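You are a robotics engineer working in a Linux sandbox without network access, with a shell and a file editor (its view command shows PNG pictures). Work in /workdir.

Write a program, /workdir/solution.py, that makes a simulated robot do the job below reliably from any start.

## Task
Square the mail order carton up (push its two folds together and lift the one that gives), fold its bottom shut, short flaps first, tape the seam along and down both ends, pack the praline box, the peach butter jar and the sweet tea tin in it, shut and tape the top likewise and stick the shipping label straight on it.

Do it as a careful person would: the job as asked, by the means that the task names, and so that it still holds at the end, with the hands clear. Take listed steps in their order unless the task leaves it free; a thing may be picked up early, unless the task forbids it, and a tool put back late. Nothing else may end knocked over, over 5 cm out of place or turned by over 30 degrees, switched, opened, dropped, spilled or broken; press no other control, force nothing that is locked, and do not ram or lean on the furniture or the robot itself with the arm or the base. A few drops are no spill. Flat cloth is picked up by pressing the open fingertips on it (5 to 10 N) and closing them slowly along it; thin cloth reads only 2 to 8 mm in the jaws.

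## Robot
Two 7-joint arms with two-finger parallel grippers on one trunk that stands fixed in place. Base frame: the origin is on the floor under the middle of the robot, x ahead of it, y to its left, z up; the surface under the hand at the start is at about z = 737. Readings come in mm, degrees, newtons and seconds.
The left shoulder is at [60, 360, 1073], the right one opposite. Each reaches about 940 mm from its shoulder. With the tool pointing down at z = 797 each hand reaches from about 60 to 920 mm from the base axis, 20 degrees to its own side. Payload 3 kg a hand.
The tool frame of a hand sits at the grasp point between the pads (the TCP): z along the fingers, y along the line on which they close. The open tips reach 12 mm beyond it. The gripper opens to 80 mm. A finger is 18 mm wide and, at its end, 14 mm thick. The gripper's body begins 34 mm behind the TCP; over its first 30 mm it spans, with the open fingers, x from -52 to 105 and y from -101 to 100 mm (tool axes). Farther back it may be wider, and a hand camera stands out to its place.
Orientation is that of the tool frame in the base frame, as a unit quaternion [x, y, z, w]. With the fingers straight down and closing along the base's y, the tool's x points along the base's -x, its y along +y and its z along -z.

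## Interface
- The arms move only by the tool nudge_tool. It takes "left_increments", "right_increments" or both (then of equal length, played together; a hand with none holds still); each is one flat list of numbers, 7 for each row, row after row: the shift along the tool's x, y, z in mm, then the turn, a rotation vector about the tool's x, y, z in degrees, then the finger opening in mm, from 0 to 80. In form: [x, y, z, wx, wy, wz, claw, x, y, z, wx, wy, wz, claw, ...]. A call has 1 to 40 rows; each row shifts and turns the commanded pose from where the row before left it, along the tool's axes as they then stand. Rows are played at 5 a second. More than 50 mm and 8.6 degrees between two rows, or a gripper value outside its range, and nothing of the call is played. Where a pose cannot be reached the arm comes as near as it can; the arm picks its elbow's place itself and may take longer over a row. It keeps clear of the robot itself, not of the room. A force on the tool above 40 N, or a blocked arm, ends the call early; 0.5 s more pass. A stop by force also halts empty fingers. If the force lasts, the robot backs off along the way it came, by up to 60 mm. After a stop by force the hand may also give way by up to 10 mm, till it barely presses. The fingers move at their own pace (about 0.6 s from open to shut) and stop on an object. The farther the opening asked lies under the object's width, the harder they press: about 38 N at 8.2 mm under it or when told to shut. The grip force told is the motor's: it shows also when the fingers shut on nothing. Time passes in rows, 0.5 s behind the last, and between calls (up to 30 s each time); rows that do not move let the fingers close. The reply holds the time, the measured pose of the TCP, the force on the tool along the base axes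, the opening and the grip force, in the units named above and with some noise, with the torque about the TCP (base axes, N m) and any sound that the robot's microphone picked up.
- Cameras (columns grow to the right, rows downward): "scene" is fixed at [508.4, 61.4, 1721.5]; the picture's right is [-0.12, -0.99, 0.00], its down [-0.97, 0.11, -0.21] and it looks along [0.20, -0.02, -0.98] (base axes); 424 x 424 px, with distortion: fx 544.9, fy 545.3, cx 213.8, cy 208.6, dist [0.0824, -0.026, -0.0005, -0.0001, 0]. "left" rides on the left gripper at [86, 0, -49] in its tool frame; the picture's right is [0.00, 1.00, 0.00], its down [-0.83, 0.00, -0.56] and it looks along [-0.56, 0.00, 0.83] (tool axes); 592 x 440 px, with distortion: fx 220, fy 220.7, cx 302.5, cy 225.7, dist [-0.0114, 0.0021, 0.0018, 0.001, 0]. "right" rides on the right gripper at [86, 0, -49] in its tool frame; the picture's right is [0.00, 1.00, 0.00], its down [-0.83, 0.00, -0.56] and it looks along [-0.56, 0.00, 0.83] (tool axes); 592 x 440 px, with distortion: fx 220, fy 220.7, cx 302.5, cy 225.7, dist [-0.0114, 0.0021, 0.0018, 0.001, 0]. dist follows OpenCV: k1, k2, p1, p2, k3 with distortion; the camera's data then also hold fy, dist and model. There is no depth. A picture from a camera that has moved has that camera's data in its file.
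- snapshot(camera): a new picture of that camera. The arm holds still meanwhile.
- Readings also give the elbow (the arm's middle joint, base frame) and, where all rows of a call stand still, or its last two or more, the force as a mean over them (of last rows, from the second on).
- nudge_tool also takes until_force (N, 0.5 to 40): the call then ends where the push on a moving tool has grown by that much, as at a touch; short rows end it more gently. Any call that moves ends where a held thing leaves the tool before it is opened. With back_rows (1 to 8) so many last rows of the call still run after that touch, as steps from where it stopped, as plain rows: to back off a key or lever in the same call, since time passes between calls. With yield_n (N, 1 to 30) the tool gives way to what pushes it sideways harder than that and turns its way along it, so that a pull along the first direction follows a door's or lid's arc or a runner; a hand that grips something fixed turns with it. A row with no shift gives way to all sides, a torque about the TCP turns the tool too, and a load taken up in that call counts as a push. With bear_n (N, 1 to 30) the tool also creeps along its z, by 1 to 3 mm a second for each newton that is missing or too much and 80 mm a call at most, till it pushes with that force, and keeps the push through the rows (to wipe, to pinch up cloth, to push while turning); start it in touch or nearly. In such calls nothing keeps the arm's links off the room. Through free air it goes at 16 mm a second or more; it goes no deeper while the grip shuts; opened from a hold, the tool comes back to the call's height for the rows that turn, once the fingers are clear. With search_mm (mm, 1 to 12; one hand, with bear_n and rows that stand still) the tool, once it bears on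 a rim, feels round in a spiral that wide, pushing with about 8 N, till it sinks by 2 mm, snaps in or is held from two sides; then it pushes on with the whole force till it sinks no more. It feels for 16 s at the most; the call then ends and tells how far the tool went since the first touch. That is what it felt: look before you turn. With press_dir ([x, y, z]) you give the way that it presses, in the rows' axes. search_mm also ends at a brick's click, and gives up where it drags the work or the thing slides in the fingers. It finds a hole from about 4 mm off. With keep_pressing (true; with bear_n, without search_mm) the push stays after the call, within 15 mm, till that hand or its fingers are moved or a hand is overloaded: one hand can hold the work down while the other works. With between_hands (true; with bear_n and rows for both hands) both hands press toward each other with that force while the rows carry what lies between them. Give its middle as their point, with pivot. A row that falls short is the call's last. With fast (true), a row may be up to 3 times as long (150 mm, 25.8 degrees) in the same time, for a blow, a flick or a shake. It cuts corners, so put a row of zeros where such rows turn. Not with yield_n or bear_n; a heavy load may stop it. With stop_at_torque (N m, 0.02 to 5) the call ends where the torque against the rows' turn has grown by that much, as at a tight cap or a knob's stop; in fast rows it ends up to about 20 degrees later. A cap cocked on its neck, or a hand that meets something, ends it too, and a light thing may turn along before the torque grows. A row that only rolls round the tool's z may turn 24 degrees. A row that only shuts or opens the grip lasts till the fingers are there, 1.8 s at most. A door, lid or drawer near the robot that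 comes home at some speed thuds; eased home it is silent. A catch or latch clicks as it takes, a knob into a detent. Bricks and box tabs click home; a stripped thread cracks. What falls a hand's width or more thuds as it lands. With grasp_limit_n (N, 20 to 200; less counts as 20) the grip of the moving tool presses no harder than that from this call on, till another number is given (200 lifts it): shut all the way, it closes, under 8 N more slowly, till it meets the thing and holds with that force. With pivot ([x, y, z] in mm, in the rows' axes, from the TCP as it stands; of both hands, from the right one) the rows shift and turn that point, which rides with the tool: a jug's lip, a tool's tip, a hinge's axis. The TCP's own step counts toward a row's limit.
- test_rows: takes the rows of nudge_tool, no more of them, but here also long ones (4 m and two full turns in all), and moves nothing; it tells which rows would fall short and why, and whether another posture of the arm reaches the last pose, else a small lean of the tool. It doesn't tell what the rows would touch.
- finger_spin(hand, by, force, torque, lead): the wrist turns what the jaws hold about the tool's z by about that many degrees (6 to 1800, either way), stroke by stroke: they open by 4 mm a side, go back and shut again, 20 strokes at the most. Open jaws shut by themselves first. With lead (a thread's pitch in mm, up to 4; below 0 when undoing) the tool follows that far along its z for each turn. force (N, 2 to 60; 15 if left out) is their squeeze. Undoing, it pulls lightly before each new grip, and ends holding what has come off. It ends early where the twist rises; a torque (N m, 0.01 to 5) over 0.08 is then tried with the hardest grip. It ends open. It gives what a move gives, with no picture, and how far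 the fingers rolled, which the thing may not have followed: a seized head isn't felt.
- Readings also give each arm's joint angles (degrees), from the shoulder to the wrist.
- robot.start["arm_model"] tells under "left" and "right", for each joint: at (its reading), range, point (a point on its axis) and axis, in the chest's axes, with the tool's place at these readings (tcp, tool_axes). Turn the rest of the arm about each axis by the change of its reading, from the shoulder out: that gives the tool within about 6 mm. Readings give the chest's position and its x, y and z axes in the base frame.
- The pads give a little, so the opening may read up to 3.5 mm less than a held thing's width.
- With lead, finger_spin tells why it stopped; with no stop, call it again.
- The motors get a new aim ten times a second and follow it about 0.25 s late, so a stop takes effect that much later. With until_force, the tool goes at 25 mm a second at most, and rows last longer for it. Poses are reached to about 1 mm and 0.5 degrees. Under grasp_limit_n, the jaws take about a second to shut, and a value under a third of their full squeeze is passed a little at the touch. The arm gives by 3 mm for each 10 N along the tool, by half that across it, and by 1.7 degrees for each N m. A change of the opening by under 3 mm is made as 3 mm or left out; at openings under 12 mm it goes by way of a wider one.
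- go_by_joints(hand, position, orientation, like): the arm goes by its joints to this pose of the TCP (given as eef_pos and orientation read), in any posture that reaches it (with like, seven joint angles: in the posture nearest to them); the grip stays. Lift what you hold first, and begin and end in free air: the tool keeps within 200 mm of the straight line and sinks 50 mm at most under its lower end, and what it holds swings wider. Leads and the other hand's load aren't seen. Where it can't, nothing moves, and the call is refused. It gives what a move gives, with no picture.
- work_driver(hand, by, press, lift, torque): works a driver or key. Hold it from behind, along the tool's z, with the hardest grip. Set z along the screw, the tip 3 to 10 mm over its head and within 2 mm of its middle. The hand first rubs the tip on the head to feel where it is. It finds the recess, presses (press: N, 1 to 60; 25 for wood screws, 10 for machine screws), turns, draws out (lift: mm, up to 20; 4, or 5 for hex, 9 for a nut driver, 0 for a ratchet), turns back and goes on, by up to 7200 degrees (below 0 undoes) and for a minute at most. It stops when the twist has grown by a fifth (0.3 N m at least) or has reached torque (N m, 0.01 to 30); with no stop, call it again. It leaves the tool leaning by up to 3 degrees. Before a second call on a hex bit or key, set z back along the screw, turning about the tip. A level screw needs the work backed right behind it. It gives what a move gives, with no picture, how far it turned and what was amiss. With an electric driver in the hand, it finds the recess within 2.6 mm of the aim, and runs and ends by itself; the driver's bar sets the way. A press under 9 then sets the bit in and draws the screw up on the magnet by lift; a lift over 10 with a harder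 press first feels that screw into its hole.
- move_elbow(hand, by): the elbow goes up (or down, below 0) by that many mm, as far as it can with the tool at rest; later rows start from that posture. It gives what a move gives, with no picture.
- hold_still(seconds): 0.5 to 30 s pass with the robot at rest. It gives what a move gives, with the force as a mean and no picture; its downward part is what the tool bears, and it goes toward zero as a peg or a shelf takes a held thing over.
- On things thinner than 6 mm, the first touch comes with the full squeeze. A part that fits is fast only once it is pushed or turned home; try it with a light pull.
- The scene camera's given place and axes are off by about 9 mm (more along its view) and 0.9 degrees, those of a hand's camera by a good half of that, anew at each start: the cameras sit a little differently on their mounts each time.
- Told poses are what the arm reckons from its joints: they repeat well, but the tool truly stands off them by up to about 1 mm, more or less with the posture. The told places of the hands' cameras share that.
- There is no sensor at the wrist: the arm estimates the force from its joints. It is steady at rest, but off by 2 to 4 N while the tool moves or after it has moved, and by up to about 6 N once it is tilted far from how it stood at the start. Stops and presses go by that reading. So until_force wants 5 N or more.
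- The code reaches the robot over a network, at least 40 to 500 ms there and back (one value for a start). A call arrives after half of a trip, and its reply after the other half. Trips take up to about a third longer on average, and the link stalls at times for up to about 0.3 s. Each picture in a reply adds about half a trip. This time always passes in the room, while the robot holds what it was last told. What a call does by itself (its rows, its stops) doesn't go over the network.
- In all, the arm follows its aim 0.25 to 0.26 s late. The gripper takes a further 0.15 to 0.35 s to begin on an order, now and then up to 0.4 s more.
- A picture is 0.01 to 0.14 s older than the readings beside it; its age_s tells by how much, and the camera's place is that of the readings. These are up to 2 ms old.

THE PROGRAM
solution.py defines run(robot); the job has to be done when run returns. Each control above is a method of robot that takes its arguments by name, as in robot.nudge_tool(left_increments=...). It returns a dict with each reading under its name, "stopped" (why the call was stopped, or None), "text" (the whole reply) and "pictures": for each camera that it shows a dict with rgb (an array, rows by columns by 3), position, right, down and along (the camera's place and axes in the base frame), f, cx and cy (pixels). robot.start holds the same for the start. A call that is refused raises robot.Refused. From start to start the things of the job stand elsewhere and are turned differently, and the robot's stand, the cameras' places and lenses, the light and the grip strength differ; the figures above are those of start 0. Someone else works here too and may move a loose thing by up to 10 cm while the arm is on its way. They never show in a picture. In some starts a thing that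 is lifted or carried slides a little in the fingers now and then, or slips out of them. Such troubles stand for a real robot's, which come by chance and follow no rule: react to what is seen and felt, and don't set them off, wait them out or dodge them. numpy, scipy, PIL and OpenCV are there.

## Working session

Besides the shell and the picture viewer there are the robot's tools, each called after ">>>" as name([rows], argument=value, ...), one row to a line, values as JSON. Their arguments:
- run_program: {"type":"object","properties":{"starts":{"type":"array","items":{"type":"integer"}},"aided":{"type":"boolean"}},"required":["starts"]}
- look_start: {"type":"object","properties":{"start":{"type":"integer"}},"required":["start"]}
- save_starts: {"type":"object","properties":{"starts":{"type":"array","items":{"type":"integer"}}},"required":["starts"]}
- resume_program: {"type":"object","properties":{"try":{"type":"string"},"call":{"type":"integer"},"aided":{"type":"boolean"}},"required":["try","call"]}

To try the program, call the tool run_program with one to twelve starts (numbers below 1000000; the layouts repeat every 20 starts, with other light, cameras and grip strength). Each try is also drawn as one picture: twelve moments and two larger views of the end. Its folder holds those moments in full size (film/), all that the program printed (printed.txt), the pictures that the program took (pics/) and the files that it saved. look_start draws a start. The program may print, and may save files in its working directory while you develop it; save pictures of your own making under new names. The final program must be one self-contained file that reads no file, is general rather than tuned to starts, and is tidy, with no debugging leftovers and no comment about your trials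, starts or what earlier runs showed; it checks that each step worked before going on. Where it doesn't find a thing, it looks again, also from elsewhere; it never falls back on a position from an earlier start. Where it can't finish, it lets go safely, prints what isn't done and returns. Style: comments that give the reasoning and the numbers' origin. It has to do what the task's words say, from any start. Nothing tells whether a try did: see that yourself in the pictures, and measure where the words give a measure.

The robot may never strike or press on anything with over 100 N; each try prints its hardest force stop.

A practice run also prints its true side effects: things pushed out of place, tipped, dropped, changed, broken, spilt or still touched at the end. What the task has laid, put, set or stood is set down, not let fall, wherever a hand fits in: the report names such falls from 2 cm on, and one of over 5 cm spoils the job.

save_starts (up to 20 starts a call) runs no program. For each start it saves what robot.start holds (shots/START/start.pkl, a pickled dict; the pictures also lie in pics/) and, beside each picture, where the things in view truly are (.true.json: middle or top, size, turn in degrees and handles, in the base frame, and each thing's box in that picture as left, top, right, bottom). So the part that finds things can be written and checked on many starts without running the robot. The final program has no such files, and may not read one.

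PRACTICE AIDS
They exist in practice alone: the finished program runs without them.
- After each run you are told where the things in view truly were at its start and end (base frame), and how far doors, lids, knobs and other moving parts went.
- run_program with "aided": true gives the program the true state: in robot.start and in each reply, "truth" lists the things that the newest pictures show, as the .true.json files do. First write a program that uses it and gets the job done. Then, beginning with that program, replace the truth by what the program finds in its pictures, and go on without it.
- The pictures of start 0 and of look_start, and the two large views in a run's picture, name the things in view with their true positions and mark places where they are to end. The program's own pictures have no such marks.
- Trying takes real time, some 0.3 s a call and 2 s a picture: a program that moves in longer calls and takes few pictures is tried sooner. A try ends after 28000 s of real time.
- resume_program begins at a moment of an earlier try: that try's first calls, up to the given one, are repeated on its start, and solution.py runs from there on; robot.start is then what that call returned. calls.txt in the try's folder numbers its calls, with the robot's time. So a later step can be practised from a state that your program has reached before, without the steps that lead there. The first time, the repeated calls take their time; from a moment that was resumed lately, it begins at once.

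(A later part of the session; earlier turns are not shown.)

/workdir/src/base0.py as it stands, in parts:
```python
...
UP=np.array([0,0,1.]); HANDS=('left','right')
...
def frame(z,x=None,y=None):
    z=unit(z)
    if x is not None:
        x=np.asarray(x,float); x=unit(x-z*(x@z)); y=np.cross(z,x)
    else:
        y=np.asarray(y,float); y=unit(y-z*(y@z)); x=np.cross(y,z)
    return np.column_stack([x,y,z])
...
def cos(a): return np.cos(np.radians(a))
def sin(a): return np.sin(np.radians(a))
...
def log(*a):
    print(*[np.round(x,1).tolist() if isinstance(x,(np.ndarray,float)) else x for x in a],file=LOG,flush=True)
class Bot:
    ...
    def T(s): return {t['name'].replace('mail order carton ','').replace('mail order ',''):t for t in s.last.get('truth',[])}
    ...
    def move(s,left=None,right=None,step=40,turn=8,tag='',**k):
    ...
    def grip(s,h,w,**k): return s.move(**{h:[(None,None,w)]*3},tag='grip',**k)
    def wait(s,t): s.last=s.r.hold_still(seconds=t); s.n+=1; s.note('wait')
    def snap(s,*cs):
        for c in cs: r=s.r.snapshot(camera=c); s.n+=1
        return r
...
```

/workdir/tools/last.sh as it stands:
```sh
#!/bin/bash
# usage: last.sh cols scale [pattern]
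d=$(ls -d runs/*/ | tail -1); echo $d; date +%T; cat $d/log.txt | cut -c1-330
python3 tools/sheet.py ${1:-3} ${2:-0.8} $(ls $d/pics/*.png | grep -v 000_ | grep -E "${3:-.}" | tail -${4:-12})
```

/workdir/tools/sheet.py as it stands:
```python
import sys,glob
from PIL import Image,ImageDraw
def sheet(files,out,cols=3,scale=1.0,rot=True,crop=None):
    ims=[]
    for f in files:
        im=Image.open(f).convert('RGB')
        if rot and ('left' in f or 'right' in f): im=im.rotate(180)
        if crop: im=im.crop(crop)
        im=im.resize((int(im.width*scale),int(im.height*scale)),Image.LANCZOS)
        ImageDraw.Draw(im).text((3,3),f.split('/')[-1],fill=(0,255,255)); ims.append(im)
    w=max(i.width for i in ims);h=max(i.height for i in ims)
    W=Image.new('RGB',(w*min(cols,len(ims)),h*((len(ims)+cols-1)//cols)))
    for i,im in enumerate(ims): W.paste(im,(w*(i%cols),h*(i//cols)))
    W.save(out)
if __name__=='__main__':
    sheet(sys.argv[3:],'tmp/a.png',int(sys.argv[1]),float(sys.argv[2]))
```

>>> resume_program(try="021_start1", call=76, aided=true)

```text
start 1: the program crashed; ended at 216 s after 26 calls; force stops 1, the hardest at 43 N; side effects: mo carton front bottom is still touched; picture: runs/022_start1/film.png
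truly, at the start (base frame, mm): mail order carton middle [709.0, -55.0, 744.0], turned -94.0 degrees; praline box middle [729.0, 164.0, 763.0], turned -61.0 degrees; mail order carton inside top [665.0, -52.0, 816.0], turned -94.0 degrees; peach butter jar middle [605.0, -369.0, 776.0], turned -84.0 degrees; sweet tea tin middle [617.0, 191.0, 776.0], turned -99.0 degrees; shipping label middle [832.0, 143.0, 818.0], turned -94.0 degrees; mail order carton back bottom flap middle [615.0, -189.0, 753.0], turned to 0.0 degrees (shut 90.0, open 0.0); mail order carton front bottom flap middle [623.0, -50.0, 744.0], turned to 0.0 degrees (shut 90.0, open 0.0); mail order carton back wall middle [701.0, -195.0, 753.0], turned to 178.0 degrees (shut 90.0, open 0.0); label feeder middle [863.0, 141.0, 780.0], turned -94.0 degrees; mail order carton left bottom flap middle [629.0, -20.0, 751.0], turned to 0.0 degrees (shut 90.0, open 0.0); mail order carton left wall middle [711.0, -25.0, 751.0], turned to 2.0 degrees (shut 90.0, open 0.0); mail order carton left top flap middle [794.0, -30.0, 751.0], turned to 0.0 degrees (shut 90.0, open 0.0); mail order carton back top flap middle [787.0, -200.0, 753.0], turned to 0.0 degrees (shut 90.0, open 0.0)
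truly, at the end (base frame, mm): mail order carton middle [608.0, -115.0, 863.0], turned 10.0 degrees; praline box middle [729.0, 164.0, 763.0], turned -61.0 degrees; mail order carton inside top [597.0, -47.0, 912.0], turned 10.0 degrees; peach butter jar middle [605.0, -369.0, 776.0], turned -84.0 degrees; sweet tea tin middle [603.0, 195.0, 776.0], turned -100.0 degrees; shipping label middle [832.0, 143.0, 818.0], turned -94.0 degrees; mail order carton right bottom flap middle [667.0, -35.0, 922.0], turned to 76.6 degrees (shut 90.0, open 0.0); mail order carton front bottom flap middle [607.0, -106.0, 947.0], turned to 23.8 degrees (shut 90.0, open 0.0); mail order carton left bottom flap middle [535.0, -59.0, 916.0], turned to 88.0 degrees (shut 90.0, open 0.0); mail order carton right wall middle [700.0, -27.0, 867.0], turned to 87.2 degrees (shut 90.0, open 0.0); mail order carton back bottom flap middle [592.0, 23.0, 958.0], turned to -1.0 degrees (shut 90.0, open 0.0); mail order carton left wall middle [499.0, -61.0, 868.0], turned to 87.2 degrees (shut 90.0, open 0.0); mail order carton back wall middle [591.0, 27.0, 872.0], turned to 92.8 degrees (shut 90.0, open 0.0); mail order carton left top flap middle [498.0, -55.0, 786.0], turned to -0.0 degrees (shut 90.0, open 0.0); mail order carton right top flap middle [699.0, -22.0, 785.0], turned to 0.0 degrees (shut 90.0, open 0.0); mail order carton front top flap middle [606.0, -105.0, 778.0], turned to 8.6 degrees (shut 90.0, open 0.0)
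truly, parts that move: mail order carton back bottom flap turns from 90 (shut) to 0 (open) degrees: 0 at the start, -1 to 0 on the way, -1 at the end; mail order carton front bottom flap turns from 90 (shut) to 0 (open) degrees: 0 at the start, -0.5 to 49 on the way, 23.8 at the end; mail order carton back wall turns from 90 (shut) to 0 (open) degrees: 178 at the start, 91.8 to 178 on the way, 92.8 at the end; mail order carton left bottom flap turns from 90 (shut) to 0 (open) degrees: 0 at the start, 0 to 89 on the way, 88 at the end; mail order carton left wall turns from 90 (shut) to 0 (open) degrees: 2 at the start, 2 to 88.1 on the way, 87.2 at the end; mail order carton left top flap turns from 90 (shut) to 0 (open) degrees: 0 at the start, 0 to 0 on the way, -0 at the end; mail order carton back top flap turns from 90 (shut) to 0 (open) degrees: 0 at the start, -0.7 to 1.6 on the way, -0.7 at the end; mail order carton right bottom flap turns from 90 (shut) to 0 (open) degrees: 0 at the start, 0 to 97.8 on the way, 76.6 at the end
Traceback (most recent call last):
  File "solution.py", line 109, in run
    b.move(left=[K(a) for a in np.linspace(a0,a1,8)[1:]],tag=f'l{a1}')
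    ~~~~~~^^^^^^^^^^^^^^^^^^^^^^^^^^^^^^^^^^^^^^^^^^^^^^^^^^^^^^^^^^^^
  File "solution.py", line 62, in move
    if s.last['stopped'] and 'until_force' not in k: raise RuntimeError(s.last['stopped'])
                                                     ^^^^^^^^^^^^^^^^^^^^^^^^^^^^^^^^^^^^^
RuntimeError: stopped in row 6 (left hand): the force on the tool passed its limit at 43 N (the readings are from after the stop); the commanded pose is now the measured one
```

```bash
cd /workdir && tools/last.sh 3 0.8 . 9
```

```text
runs/022_start1/
22:55:13
#1  t172.8 l: e[0.1,0.1,0.1] F[0,1,0] w79.7 r: e[-1.2,0.2,-0.6] F[-2,-4,-3] w35.8 wall ?/92 b[57 54 -0 -0] t[-0 0 1 1] ton [660,-140,864] y-1 t90 
#3  t175.0 l: e[0.0,-0.1,0.1] F[0,1,0] w79.7 r: e[-1.7,-0.4,-0.6] F[-4,-3,-4] w35.8 wall 88/92 b[57 54 -0 -0] t[-0 0 1 ?] ton [660,-140,864] y-1 t90 
#4 grip t176.7 l: e[0.0,-0.1,0.1] F[0,1,0] w79.7 r: e[-1.7,-0.5,-0.5] F[-4,-3,-4] w2.9 wall 88/92 b[57 54 -0 -0] t[-0 0 1 ?] ton [660,-140,864] y-1 t90 
#5  t177.8 l: e[0.9,-0.2,1.1] F[0,2,1] w79.7 r: e[-1.7,-0.5,-0.5] F[-4,-4,-4] w2.9 wall 88/92 b[57 54 0 -0] t[-0 ? 1 1] ton [660,-140,864] y-1 t90 
#6 both t180.9 l: e[0.3,0.3,2.2] F[0,2,5] w79.7 r: e[-1.8,-0.4,-0.5] F[-3,-4,-4] w2.9 wall 87/93 b[89 89 0 -0] t[-0 ? 1 1] ton [660,-141,864] y-2 t90 
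#8 r25 t183.1 l: e[0.3,0.6,1.8] F[-3,3,5] w79.7 r: e[-1.5,-0.4,-0.2] F[-3,-8,-2] w3.2 wall 87/93 b[89 89 24 -0] t[-0 ? 1 1] ton [660,-140,864] y-2 t90 
#9 r42 t184.6 l: e[0.4,0.4,1.8] F[-2,2,5] w79.7 r: e[-1.2,-0.3,0.3] F[-3,-6,-1] w3.2 wall 87/93 b[89 90 41 -0] t[-0 ? 1 1] ton [660,-140,864] y-2 t90 
#11 up t188.3 l: e[0.6,-0.7,0.2] F[-1,1,0] w0.0 r: e[-1.0,0.0,0.1] F[-1,-4,0] w2.9 wall 87/93 b[88 83 41 -0] t[-0 ? 1 1] ton [661,-139,864] y-1 t90 
#12 r50 t189.6 l: e[0.6,-0.8,0.1] F[-2,1,0] w0.0 r: e[-1.3,0.2,0.6] F[-3,-6,3] w3.2 wall 87/93 b[89 84 48 -0] t[-0 ? 1 2] ton [660,-139,864] y-1 t90 
#13 on t192.3 l: e[0.1,-0.7,-0.2] F[-1,1,0] w0.0 r: e[-1.3,0.0,-0.3] F[-3,-4,0] w2.9 wall 87/93 b[89 84 49 -0] t[-0 0 1 ?] ton [660,-139,864] y-1 t90 
#14 grip t193.8 l: e[0.2,-0.5,-0.3] F[0,2,0] w0.0 r: e[-1.6,0.1,-0.7] F[-3,-4,-3] w12.8 wall 87/93 b[88 78 27 -0] t[-0 0 1 ?] ton [666,-109,864] y8 t90 
#15 out t195.5 l: e[0.5,-0.5,-0.3] F[0,1,-1] w0.0 r: e[-1.8,-0.6,-0.1] F[-2,-3,-2] w12.5 wall 87/93 b[88 78 26 -0] t[-0 0 1 ?] ton [602,-114,864] y3 t90 
#16  t197.6 l: e[0.5,-0.6,-0.4] F[1,0,0] w0.0 r: e[-1.2,-0.0,-0.3] F[-2,-2,-2] w12.2 wall 87/93 b[88 77 24 -0] t[-0 0 1 ?] ton [602,-115,864] y6 t90 
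#18 r90 t200.4 l: e[0.1,-2.1,16.1] F[-3,0,25] w0.0 r: e[-1.6,0.1,0.0] F[-1,-2,-2] w12.2 wall 87/93 b[88 77 25 -0] t[-0 0 -2 ?] ton [604,-94,864] y13 t90 
#19 wait t203.1 l: e[-0.3,-2.0,15.3] F[-3,-1,25] w0.0 r: e[-1.6,0.2,0.0] F[-1,-2,-2] w12.2 wall 87/93 b[88 78 26 -0] t[-0 0 -1 ?] ton [604,-95,864] y13 t90 
#21 up t205.0 l: e[0.5,-0.7,-0.5] F[1,2,0] w0.0 r: e[-1.0,0.1,-0.4] F[-2,-5,-3] w12.2 wall 87/93 b[88 76 23 -0] t[-0 0 -1 ?] ton [604,-92,864] y13 t90 
#22  t208.1 l: e[0.3,-1.4,0.0] F[0,0,-2] w0.0 r: e[-1.1,-0.1,-0.4] F[-1,-3,-3] w12.2 wall 87/93 b[88 76 23 -0] t[-0 0 -1 ?] ton [604,-92,864] y13 t90 
#23 on t210.4 l: e[0.0,-0.6,-0.8] F[0,1,1] w0.0 r: e[-1.1,-0.0,-0.4] F[-2,-4,-3] w12.2 wall 87/93 b[88 76 23 -0] t[-0 0 -1 ?] ton [604,-92,864] y13 t90 
#24 l30 t212.5 l: e[0.2,-0.7,-0.7] F[0,2,1] w0.0 r: e[-1.1,-0.0,-0.4] F[-2,-4,-3] w12.2 wall 87/93 b[88 76 23 -0] t[-0 0 -1 ?] ton [604,-92,864] y13 t90 
#25 l60 t214.6 l: e[3.0,-1.6,10.6] F[2,2,15] w0.0 r: e[-1.4,0.1,-0.2] F[-2,-4,-3] w12.2 wall 87/93 b[88 76 23 -0] t[-0 0 10 1] ton [607,-111,863] y10 t90 
#26 l90 t216.4 l: e[6.2,-6.0,43.5] F[-2,0,6] w0.0 r: e[-1.0,-0.1,-0.4] F[-2,-3,-5] w12.2 wall 87/93 b[88 77 24 -1] t[-0 0 9 -1] ton [608,-115,863] y9 t86 {'stopped': 'row 6 (left hand): the force on the too', 'stops so far': '1, the hardest at 43 N'}
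```

View /workdir/tmp/a.png

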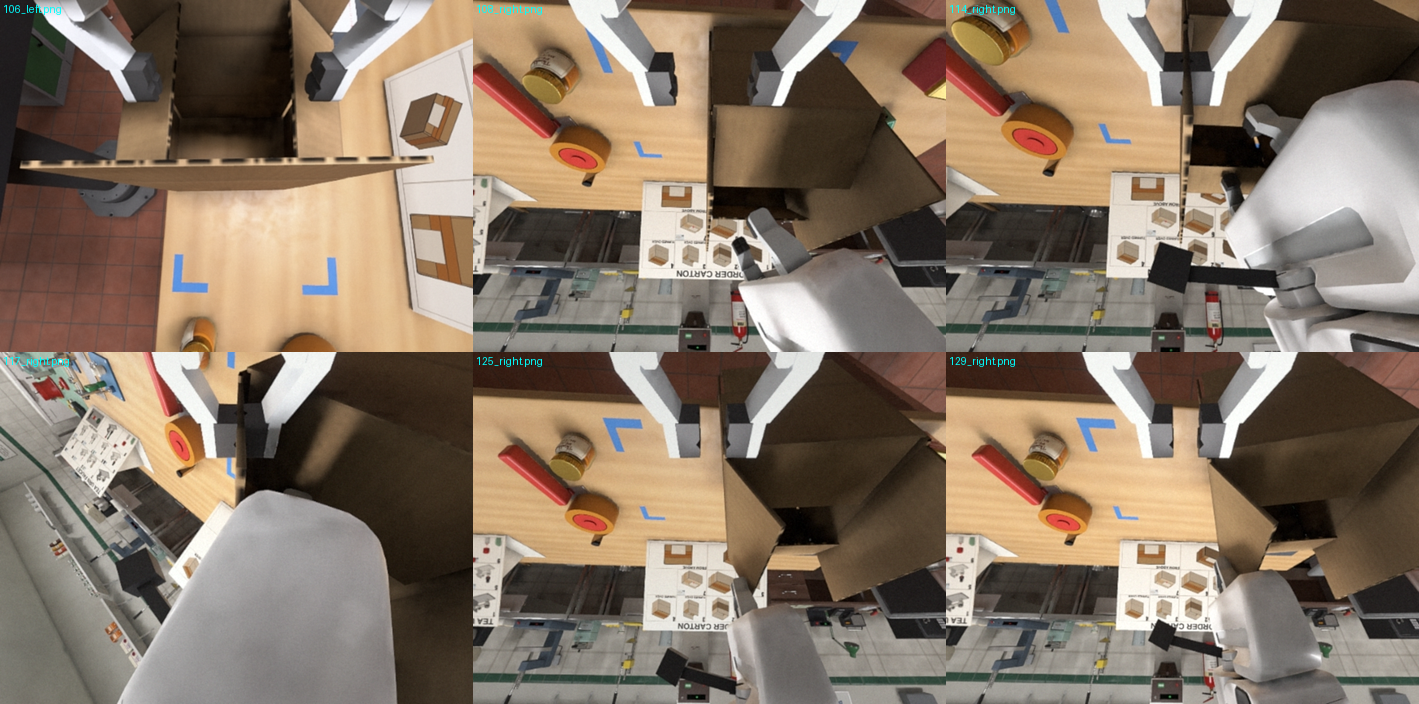

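```bash
cd /workdir && cat > exp/e18.py <<'E'
def run(robot):
    b=Bot(robot); b.g['right']=0; b.g['left']=0
    ex=np.array([cos(-1),sin(-1),0.]); ey=np.cross(UP,ex); c=np.array([664,-68,743.]); H=172
    B=lambda x,y,z:c+x*ex+y*ey+z*UP
    def top(out,dist,h,a,r,off=3.5):
        d=UP*cos(a)-out*sin(a); n=out*cos(a)+UP*sin(a)
        return B(0,0,h)+dist*out+r*d+off*n
    G=lambda a,x=-94:(top(-ey,71.7,H,a,38,0)+x*ex,frame(ex,x=UP*cos(a)+ey*sin(a)))
    R=frame(-UP,x=-ex)
    K=lambda out,a,up=0:(top(out,71.7,H,a,70,1.7*sin(a))+(12+up-np.interp(a,[0,20,60,90],[5,5,3,4]))*UP,R,0)
    b.move(left=[K(-ey,49,30),K(-ey,49,10)]); b.move(left=K(-ey,49),step=3,tag='on')
    b.grip('right',12); b.move(right=G(50,-150),step=10,tag='out'); b.move(right=G(0,-190)); b.snap('right')
    for a0,a1 in((49,70),(70,90)): b.move(left=[K(-ey,a) for a in np.linspace(a0,a1,6)],tag=f'r{a1}')
    b.wait(3); b.snap('right')
    b.move(left=[K(-ey,a) for a in(80,70,60,50)]+[K(-ey,48,20),K(ey,0,30)],tag='up',step=12)
    b.move(left=K(ey,0),step=4,tag='on')
    for a0,a1 in((0,30),(30,60),(60,90)):
        b.move(left=[K(ey,a) for a in np.linspace(a0,a1,8)[1:]],tag=f'l{a1}')
    b.wait(3); b.snap('right','left')
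    for k,t in b.T().items():
        if 'bottom flap' in k: log(k,t['centre'],t['pivot'])
E
cat src/base0.py exp/e18.py > solution.py
```

```text
(no output)
```

>>> resume_program(try="022_start1", call=88, aided=true)

```text
start 1: the program ran to its end; ended at 226 s after 18 calls; force stops 0; side effects: mo carton back bottom is still touched; mo carton front bottom is still touched; picture: runs/023_start1/film.png
truly, at the start (base frame, mm): mail order carton middle [709.0, -55.0, 744.0], turned -94.0 degrees; praline box middle [729.0, 164.0, 763.0], turned -61.0 degrees; mail order carton inside top [665.0, -52.0, 816.0], turned -94.0 degrees; peach butter jar middle [605.0, -369.0, 776.0], turned -84.0 degrees; sweet tea tin middle [617.0, 191.0, 776.0], turned -99.0 degrees; shipping label middle [832.0, 143.0, 818.0], turned -94.0 degrees; mail order carton back bottom flap middle [615.0, -189.0, 753.0], turned to 0.0 degrees (shut 90.0, open 0.0); mail order carton front bottom flap middle [623.0, -50.0, 744.0], turned to 0.0 degrees (shut 90.0, open 0.0); mail order carton back wall middle [701.0, -195.0, 753.0], turned to 178.0 degrees (shut 90.0, open 0.0); label feeder middle [863.0, 141.0, 780.0], turned -94.0 degrees; mail order carton left bottom flap middle [629.0, -20.0, 751.0], turned to 0.0 degrees (shut 90.0, open 0.0); mail order carton left wall middle [711.0, -25.0, 751.0], turned to 2.0 degrees (shut 90.0, open 0.0); mail order carton left top flap middle [794.0, -30.0, 751.0], turned to 0.0 degrees (shut 90.0, open 0.0); mail order carton back top flap middle [787.0, -200.0, 753.0], turned to 0.0 degrees (shut 90.0, open 0.0)
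truly, at the end (base frame, mm): mail order carton middle [666.0, -143.0, 864.0], turned -1.0 degrees; praline box middle [729.0, 164.0, 763.0], turned -61.0 degrees; mail order carton inside top [668.0, -72.0, 909.0], turned -1.0 degrees; peach butter jar middle [605.0, -369.0, 776.0], turned -84.0 degrees; sweet tea tin middle [603.0, 195.0, 776.0], turned -100.0 degrees; shipping label middle [832.0, 143.0, 818.0], turned -94.0 degrees; mail order carton back bottom flap middle [669.0, -35.0, 916.0], turned to 88.5 degrees (shut 90.0, open 0.0); mail order carton front bottom flap middle [667.0, -118.0, 939.0], turned to 46.1 degrees (shut 90.0, open 0.0); mail order carton left bottom flap middle [602.0, -70.0, 911.0], turned to 89.6 degrees (shut 90.0, open 0.0); mail order carton right bottom flap middle [734.0, -73.0, 911.0], turned to 89.6 degrees (shut 90.0, open 0.0); mail order carton back wall middle [670.0, 0.0, 864.0], turned to 90.2 degrees (shut 90.0, open 0.0); mail order carton left wall middle [566.0, -69.0, 864.0], turned to 89.8 degrees (shut 90.0, open 0.0); mail order carton right wall middle [770.0, -74.0, 864.0], turned to 89.8 degrees (shut 90.0, open 0.0); mail order carton front top flap middle [666.0, -141.0, 778.0], turned to 3.5 degrees (shut 90.0, open 0.0); mail order carton left top flap middle [566.0, -69.0, 782.0], turned to -0.0 degrees (shut 90.0, open 0.0); mail order carton right top flap middle [770.0, -74.0, 782.0], turned to 0.0 degrees (shut 90.0, open 0.0)
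truly, parts that move: mail order carton back bottom flap turns from 90 (shut) to 0 (open) degrees: 0 at the start, -0.5 to 88.5 on the way, 88.5 at the end; mail order carton front bottom flap turns from 90 (shut) to 0 (open) degrees: 0 at the start, -0.5 to 75.2 on the way, 46.1 at the end; mail order carton back wall turns from 90 (shut) to 0 (open) degrees: 178 at the start, 90.1 to 178 on the way, 90.2 at the end; mail order carton left bottom flap turns from 90 (shut) to 0 (open) degrees: 0 at the start, 0 to 89.6 on the way, 89.6 at the end; mail order carton left wall turns from 90 (shut) to 0 (open) degrees: 2 at the start, 2 to 89.9 on the way, 89.8 at the end; mail order carton left top flap turns from 90 (shut) to 0 (open) degrees: 0 at the start, 0 to 0 on the way, -0 at the end; mail order carton back top flap turns from 90 (shut) to 0 (open) degrees: 0 at the start, -3.2 to 3.7 on the way, -0.1 at the end; mail order carton right bottom flap turns from 90 (shut) to 0 (open) degrees: 54.2 at the start, 54.2 to 89.6 on the way, 89.6 at the end
```

```bash
cd /workdir && tools/last.sh 2 0.8 . 4
```

```text
runs/023_start1/
22:57:51
#1  t192.9 l: e[-0.5,0.0,0.9] F[0,0,1] w0.0 r: e[0.0,-0.2,-1.0] F[-2,-4,-1] w2.9 wall 87/93 b[89 84 49 -0] t[-0 0 1 1] ton [660,-140,864] y-1 t90 
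#2 on t194.4 l: e[-0.3,0.1,3.3] F[-2,3,8] w0.0 r: e[0.0,-0.2,-1.4] F[-1,-3,-3] w2.9 wall 87/93 b[89 84 50 -0] t[-0 0 1 1] ton [660,-140,864] y-1 t90 
#3 grip t195.9 l: e[-0.3,0.1,3.2] F[-2,2,8] w0.0 r: e[-0.2,-0.2,-1.2] F[-2,-3,-3] w12.2 wall 87/93 b[89 84 50 -0] t[-0 0 1 1] ton [660,-140,864] y-1 t90 
#4 out t197.8 l: e[-0.1,0.1,3.1] F[0,2,7] w0.0 r: e[-0.6,-0.7,-1.3] F[-1,-2,-3] w12.2 wall 87/93 b[89 84 50 -0] t[-0 0 1 1] ton [661,-140,864] y-1 t90 
#5  t200.1 l: e[-0.1,0.1,2.9] F[-1,2,7] w0.0 r: e[-0.1,-0.0,-0.7] F[-2,-1,-4] w12.2 wall 87/93 b[89 85 50 -0] t[-0 0 1 1] ton [661,-140,864] y-1 t90 
#7 r70 t202.3 l: e[0.3,0.3,3.4] F[-1,0,5] w0.0 r: e[0.1,-0.3,-0.5] F[-1,-2,-4] w12.2 wall 87/93 b[89 87 70 -0] t[-0 ? 1 1] ton [661,-140,864] y-1 t90 
#8 r90 t204.2 l: e[0.9,-0.4,22.2] F[-2,0,34] w0.0 r: e[-0.4,-0.4,-0.2] F[-1,-1,-4] w12.2 wall 87/93 b[89 88 75 0] t[-0 ? -0 4] ton [661,-137,864] y-1 t90 
#9 wait t207.9 l: e[1.1,-0.0,21.9] F[-2,0,34] w0.0 r: e[-0.4,-0.4,-0.2] F[-1,-1,-4] w12.2 wall 88/92 b[89 88 75 0] t[-0 ? -0 4] ton [661,-136,864] y-1 t90 
#11 up t212.6 l: e[0.5,-0.4,-0.4] F[0,1,2] w0.0 r: e[0.3,-0.4,-0.7] F[-2,-2,-4] w12.2 wall 88/92 b[88 83 40 0] t[-0 ? 2 1] ton [661,-140,864] y-1 t90 
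#12 on t214.9 l: e[0.6,-0.8,5.6] F[0,0,10] w0.0 r: e[0.1,-0.3,-0.5] F[-2,-2,-4] w12.2 wall 88/92 b[88 83 40 1] t[-0 0 ? 1] ton [661,-140,864] y-1 t90 
#13 l30 t217.0 l: e[0.3,-0.6,8.3] F[-4,2,14] w0.0 r: e[-0.1,-0.4,-0.4] F[-2,-2,-5] w12.2 wall 89/91 b[86 84 33 24] t[-0 0 ? -3] ton [665,-146,864] y-1 t90 
#14 l60 t219.1 l: e[0.3,-1.5,3.3] F[0,0,6] w0.0 r: e[0.1,-0.4,-0.5] F[-2,-2,-5] w12.2 wall 90/90 b[88 88 33 60] t[-0 ? -0 2] ton [666,-140,864] y-1 t90 
#15 l90 t221.2 l: e[0.2,-0.9,6.0] F[1,2,10] w0.0 r: e[0.1,-0.3,-0.5] F[-2,-2,-5] w12.2 wall 90/90 b[90 90 46 88] t[-0 ? 3 -0] ton [666,-143,864] y-1 t90 
#16 wait t224.9 l: e[0.2,-0.8,5.7] F[1,3,9] w0.0 r: e[0.1,-0.3,-0.5] F[-2,-2,-5] w12.2 wall 90/90 b[90 90 46 88] t[-0 ? 4 -0] ton [666,-143,864] y-1 t90 
back bottom flap [669.0, -35.0, 916.0] [670.0, 0.0, 915.0]
front bottom flap [667.0, -118.0, 939.0] [666.0, -143.0, 915.0]
left bottom flap [602.0, -70.0, 911.0] [566.0, -69.0, 911.0]
right bottom flap [734.0, -73.0, 911.0] [770.0, -74.0, 911.0]
```

View /workdir/tmp/a.png

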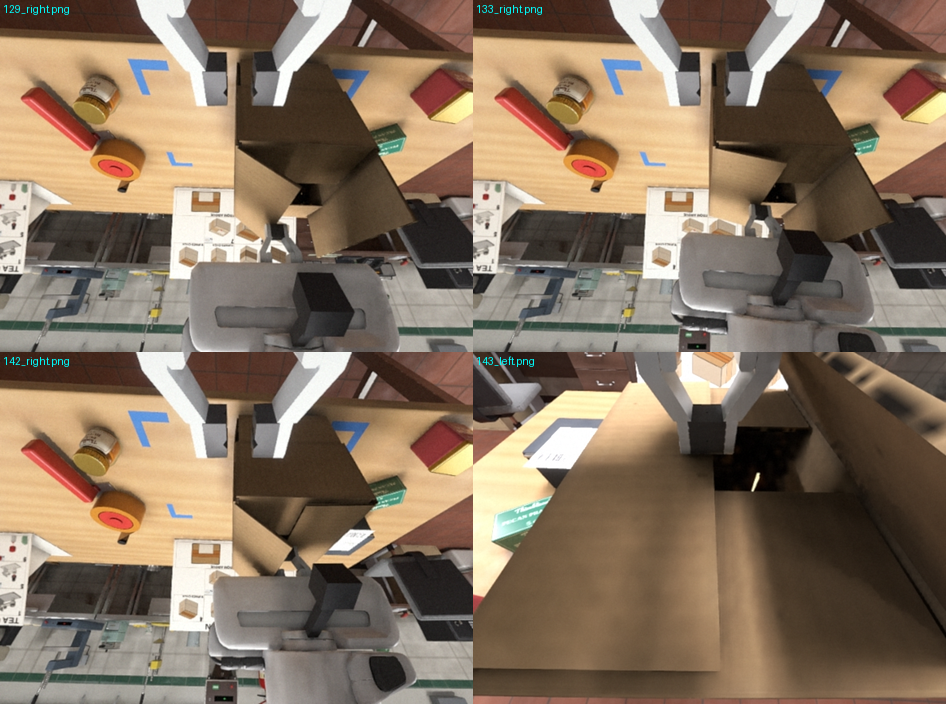

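```bash
cd /workdir && ls && cat src/base0.py && cat exp/e18.py && cat exp/e7.py
```

```text
exp
pics
runs
shots
solution.py
src
start0
tmp
tools
import numpy as np, cv2, pickle
from scipy.spatial.transform import Rotation as Rot
UP=np.array([0,0,1.]); HANDS=('left','right')
def unit(v):
    v=np.asarray(v,float); return v/np.linalg.norm(v)
def frame(z,x=None,y=None):
    z=unit(z)
    if x is not None:
        x=np.asarray(x,float); x=unit(x-z*(x@z)); y=np.cross(z,x)
    else:
        y=np.asarray(y,float); y=unit(y-z*(y@z)); x=np.cross(y,z)
    return np.column_stack([x,y,z])
def rot(axis,deg): return Rot.from_rotvec(unit(axis)*np.radians(deg)).as_matrix()
def cos(a): return np.cos(np.radians(a))
def sin(a): return np.sin(np.radians(a))
LOG=open('log.txt','w')
def log(*a):
    print(*[np.round(x,1).tolist() if isinstance(x,(np.ndarray,float)) else x for x in a],file=LOG,flush=True)
class Bot:
    def __init__(s,robot):
        s.r=robot; s.last=robot.start; s.n=0
        s.g={h:(0 if robot.start[h+'_grip_force']>5 else min(80,max(0,robot.start[h+'_grip_width']))) for h in HANDS}
        s.cmd={h:s.pose(h) for h in HANDS}; s.hist=[]
    def pose(s,h): return np.array(s.last[h+'_eef_pos'],float),Rot.from_quat(s.last[h+'_orientation']).as_matrix()
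    def F(s,h): return np.array(s.last[h+'_contact_force'])
    def T(s): return {t['name'].replace('mail order carton ','').replace('mail order ',''):t for t in s.last.get('truth',[])}
    def state(s):
        T=s.T(); g=lambda k:('%.0f'%T[k]['now'] if k in T else '?')
        o='wall %s/%s'%(g('left wall'),g('back wall'))
        for e in('bottom','top'): o+=' %s[%s]'%(e[0],' '.join(g(f'{w} {e} flap') for w in('left','right','front','back')))
        for k in ('carton',)+getattr(s,'watch',()):
            if k in T: o+=' %s %s y%.0f t%.0f'%(k[-3:],np.int_(T[k]['centre']).tolist(),T[k]['yaw'],T[k]['tilt'])
        return o
    def note(s,tag,hs=HANDS):
        o=f"#{s.n} {tag} t{s.last['time_s']} "
        for h in hs:
            o+=f"{h[0]}: e{np.round(s.pose(h)[0]-s.cmd[h][0],1).tolist()} F{np.int_(np.round(s.F(h))).tolist()} w{s.last[h+'_grip_width']} "
        extra={k:(v[11:50] if k=='stopped' else v) for k,v in s.last.items() if not(k.startswith('stopped in') or k.startswith(('left_','right_','chest')) or 'joints allow' in k or k in('text','time_s','truth','pictures','arm_model')) and v}
        log((o+s.state()).replace(', ',','),str(extra)[:150] if extra else '')
        s.hist.append((tag,{k:v for k,v in s.last.items() if k!='pictures'})); pickle.dump(s.hist,open('hist.pkl','wb'))
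    def move(s,left=None,right=None,step=40,turn=8,tag='',**k):
        W={h:w for h,w in(('left',left),('right',right)) if w is not None}
        W={h:([w] if isinstance(w,tuple) else w) for h,w in W.items()}
        rows={h:[] for h in W}; cur={h:s.cmd[h] for h in W}
        for i in range(max(map(len,W.values()))):
            seg={}; n=1
            for h in W:
                w=W[h][min(i,len(W[h])-1)]; p,R=cur[h]
                q=p if w[0] is None else np.asarray(w[0],float); Q=R if w[1] is None else w[1]
                if len(w)>2: s.g[h]=w[2]
                rv=Rot.from_matrix(R.T@Q).as_rotvec(); seg[h]=(R,q-p,rv); cur[h]=(q,Q)
                n=max(n,int(np.ceil(max(np.linalg.norm(q-p)/step,np.degrees(np.linalg.norm(rv))/turn))))
            for h,(R,d,rv) in seg.items():
                for j in range(n):
                    rows[h].append([*(R.T@d/n),*np.degrees(rv/n),s.g[h]]); R=R@Rot.from_rotvec(rv/n).as_matrix()
        N=len(next(iter(rows.values())))
        for i in range(0,N,40):
            s.last=s.r.nudge_tool(**{h+'_increments':[float(x) for a in rows[h][i:i+40] for x in a] for h in W},**k); s.n+=1
            if s.last['stopped'] or any('out of reach' in x for x in s.last): break
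        s.cmd.update(cur); s.note(tag)
        if any('out of reach' in x for x in s.last): raise RuntimeError('reach '+tag)
        if s.last['stopped'] and 'until_force' not in k: raise RuntimeError(s.last['stopped'])
        for h in W:
            if s.last['stopped'] or k or np.linalg.norm(s.pose(h)[0]-cur[h][0])>30: s.cmd[h]=s.pose(h)
        return s.last['stopped']
    def sync(s):
        for h in HANDS: s.cmd[h]=s.pose(h)
    def elbow(s,h,by): s.last=s.r.move_elbow(hand=h,by=by); s.n+=1; s.cmd[h]=s.pose(h); log('elbow',s.last[h+'_joint angles'],s.last[h+'_elbow'])
    def grip(s,h,w,**k): return s.move(**{h:[(None,None,w)]*3},tag='grip',**k)
    def wait(s,t): s.last=s.r.hold_still(seconds=t); s.n+=1; s.note('wait')
    def snap(s,*cs):
        for c in cs: r=s.r.snapshot(camera=c); s.n+=1
        return r
    def joints(s,h,p,R,like=None):
        k={} if like is None else dict(like=[float(x) for x in like])
        s.last=s.r.go_by_joints(hand=h,position=[float(x) for x in p],orientation=Rot.from_matrix(R).as_quat().tolist(),**k); s.n+=1
        s.cmd[h]=(np.asarray(p,float),R); s.note('joints')
    def look(s,h,cam,at,up=(0,0,1)):
        a=unit(np.subtract(at,cam)); d=np.asarray(up,float); d=unit(d-a*(a@d)); r=np.cross(d,a)
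        C=np.column_stack([r,d,a]); Ct=np.array([[0,1,0],[-.8267,0,-.5627],[-.5627,0,.8267]]).T
        R=Rot.from_matrix(C@Ct.T).as_matrix(); p=np.asarray(cam)-R@[86,0,-49]
        s.move(**{h:(p,R)},tag='look'); return s.snap(h)
def run(robot):
    b=Bot(robot); b.g['right']=0; b.g['left']=0
    ex=np.array([cos(-1),sin(-1),0.]); ey=np.cross(UP,ex); c=np.array([664,-68,743.]); H=172
    B=lambda x,y,z:c+x*ex+y*ey+z*UP
    def top(out,dist,h,a,r,off=3.5):
        d=UP*cos(a)-out*sin(a); n=out*cos(a)+UP*sin(a)
        return B(0,0,h)+dist*out+r*d+off*n
    G=lambda a,x=-94:(top(-ey,71.7,H,a,38,0)+x*ex,frame(ex,x=UP*cos(a)+ey*sin(a)))
    R=frame(-UP,x=-ex)
    K=lambda out,a,up=0:(top(out,71.7,H,a,70,1.7*sin(a))+(12+up-np.interp(a,[0,20,60,90],[5,5,3,4]))*UP,R,0)
    b.move(left=[K(-ey,49,30),K(-ey,49,10)]); b.move(left=K(-ey,49),step=3,tag='on')
    b.grip('right',12); b.move(right=G(50,-150),step=10,tag='out'); b.move(right=G(0,-190)); b.snap('right')
    for a0,a1 in((49,70),(70,90)): b.move(left=[K(-ey,a) for a in np.linspace(a0,a1,6)],tag=f'r{a1}')
    b.wait(3); b.snap('right')
    b.move(left=[K(-ey,a) for a in(80,70,60,50)]+[K(-ey,48,20),K(ey,0,30)],tag='up',step=12)
    b.move(left=K(ey,0),step=4,tag='on')
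    for a0,a1 in((0,30),(30,60),(60,90)):
        b.move(left=[K(ey,a) for a in np.linspace(a0,a1,8)[1:]],tag=f'l{a1}')
    b.wait(3); b.snap('right','left')
    for k,t in b.T().items():
        if 'bottom flap' in k: log(k,t['centre'],t['pivot'])
def run(robot):
    b=Bot(robot); b.watch=('red tape gun',); T=b.T(); C=T['carton']
    c=np.array(C['centre']); c[2]=C['foot_top_z'][0]; u=np.array([cos(C['yaw']),sin(C['yaw']),0]); v=np.cross(UP,u)
    P=lambda a,bb,z:c+a*u+bb*v+z*UP
    g=np.array([739,-444,772.]); X=np.array([cos(6),sin(6),0]); Y=np.cross(UP,X)
    be=30
    gp=g-38*X-17*Y; RG=frame(-UP*cos(be)+X*sin(be),x=X)
    roller=RG.T@(g+141.5*X-50.5*Y-gp)
    RL=frame(-UP*cos(15)+u*sin(15),x=-u)
    b.move(right=[(gp+200*UP-100*X,frame(-UP,x=-Y),60),(gp+120*UP,RG,60)],left=(P(0,-40,150),RL,60)); log(b.last['right_joint angles'])
    b.move(right=(gp+15*UP,RG,60),left=(P(0,-40,40),RL,60),step=20)
    b.move(right=(gp-6*UP,RG,60),step=2,until_force=6)
    roller=RG.T@(g+141.5*X-50.5*Y-b.cmd['right'][0]); gp=b.cmd['right'][0]; log(gp-g)
    b.grip('right',0); b.snap('right')
    b.move(left=(P(0,-40,10),RL),until_force=8,step=3)
    b.move(left=(b.cmd['left'][0]-5*UP,RL))
    b.move(right=(gp+30*UP,RG),step=5); b.wait(1); log(b.last['right_ft_torque'])
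    b.move(right=(gp+220*UP-50*X,RG),step=20)
    def G(q,a):
        Xg=v*cos(a)-UP*sin(a); R=frame(-u*cos(be)+Xg*sin(be),x=Xg); return (q-R@roller,R)
    b.move(right=G(P(170,40,100),45),turn=6); b.wait(1); log(b.last['right_ft_torque'],b.last['right_joint angles'])
    b.move(right=G(P(170,40,40),45)); b.snap('left','scene','right')
    b.move(right=G(P(170,40,10),45),until_force=6,step=2,tag='touch'); log(b.last['right_ft_torque'])
    q=b.cmd['right'][0]+b.cmd['right'][1]@roller; log('roller z',q-c)
    for i in range(3):
        q=q-4*UP; b.move(right=G(q,45),step=2,tag='press'); log(b.last['right_ft_torque'])
    for d in(10,30,60,100):
        b.move(right=G(q-d*v,45),step=4,tag=f'drag{d}'); log(b.last['right_ft_torque'])
    b.snap('left','scene')
    for d in(10,20,40):
        b.move(right=G(q-(100+d)*v+d*UP,45),step=4,tag=f'up{d}'); log(b.last['right_ft_torque'])
    b.snap('left','scene')
```

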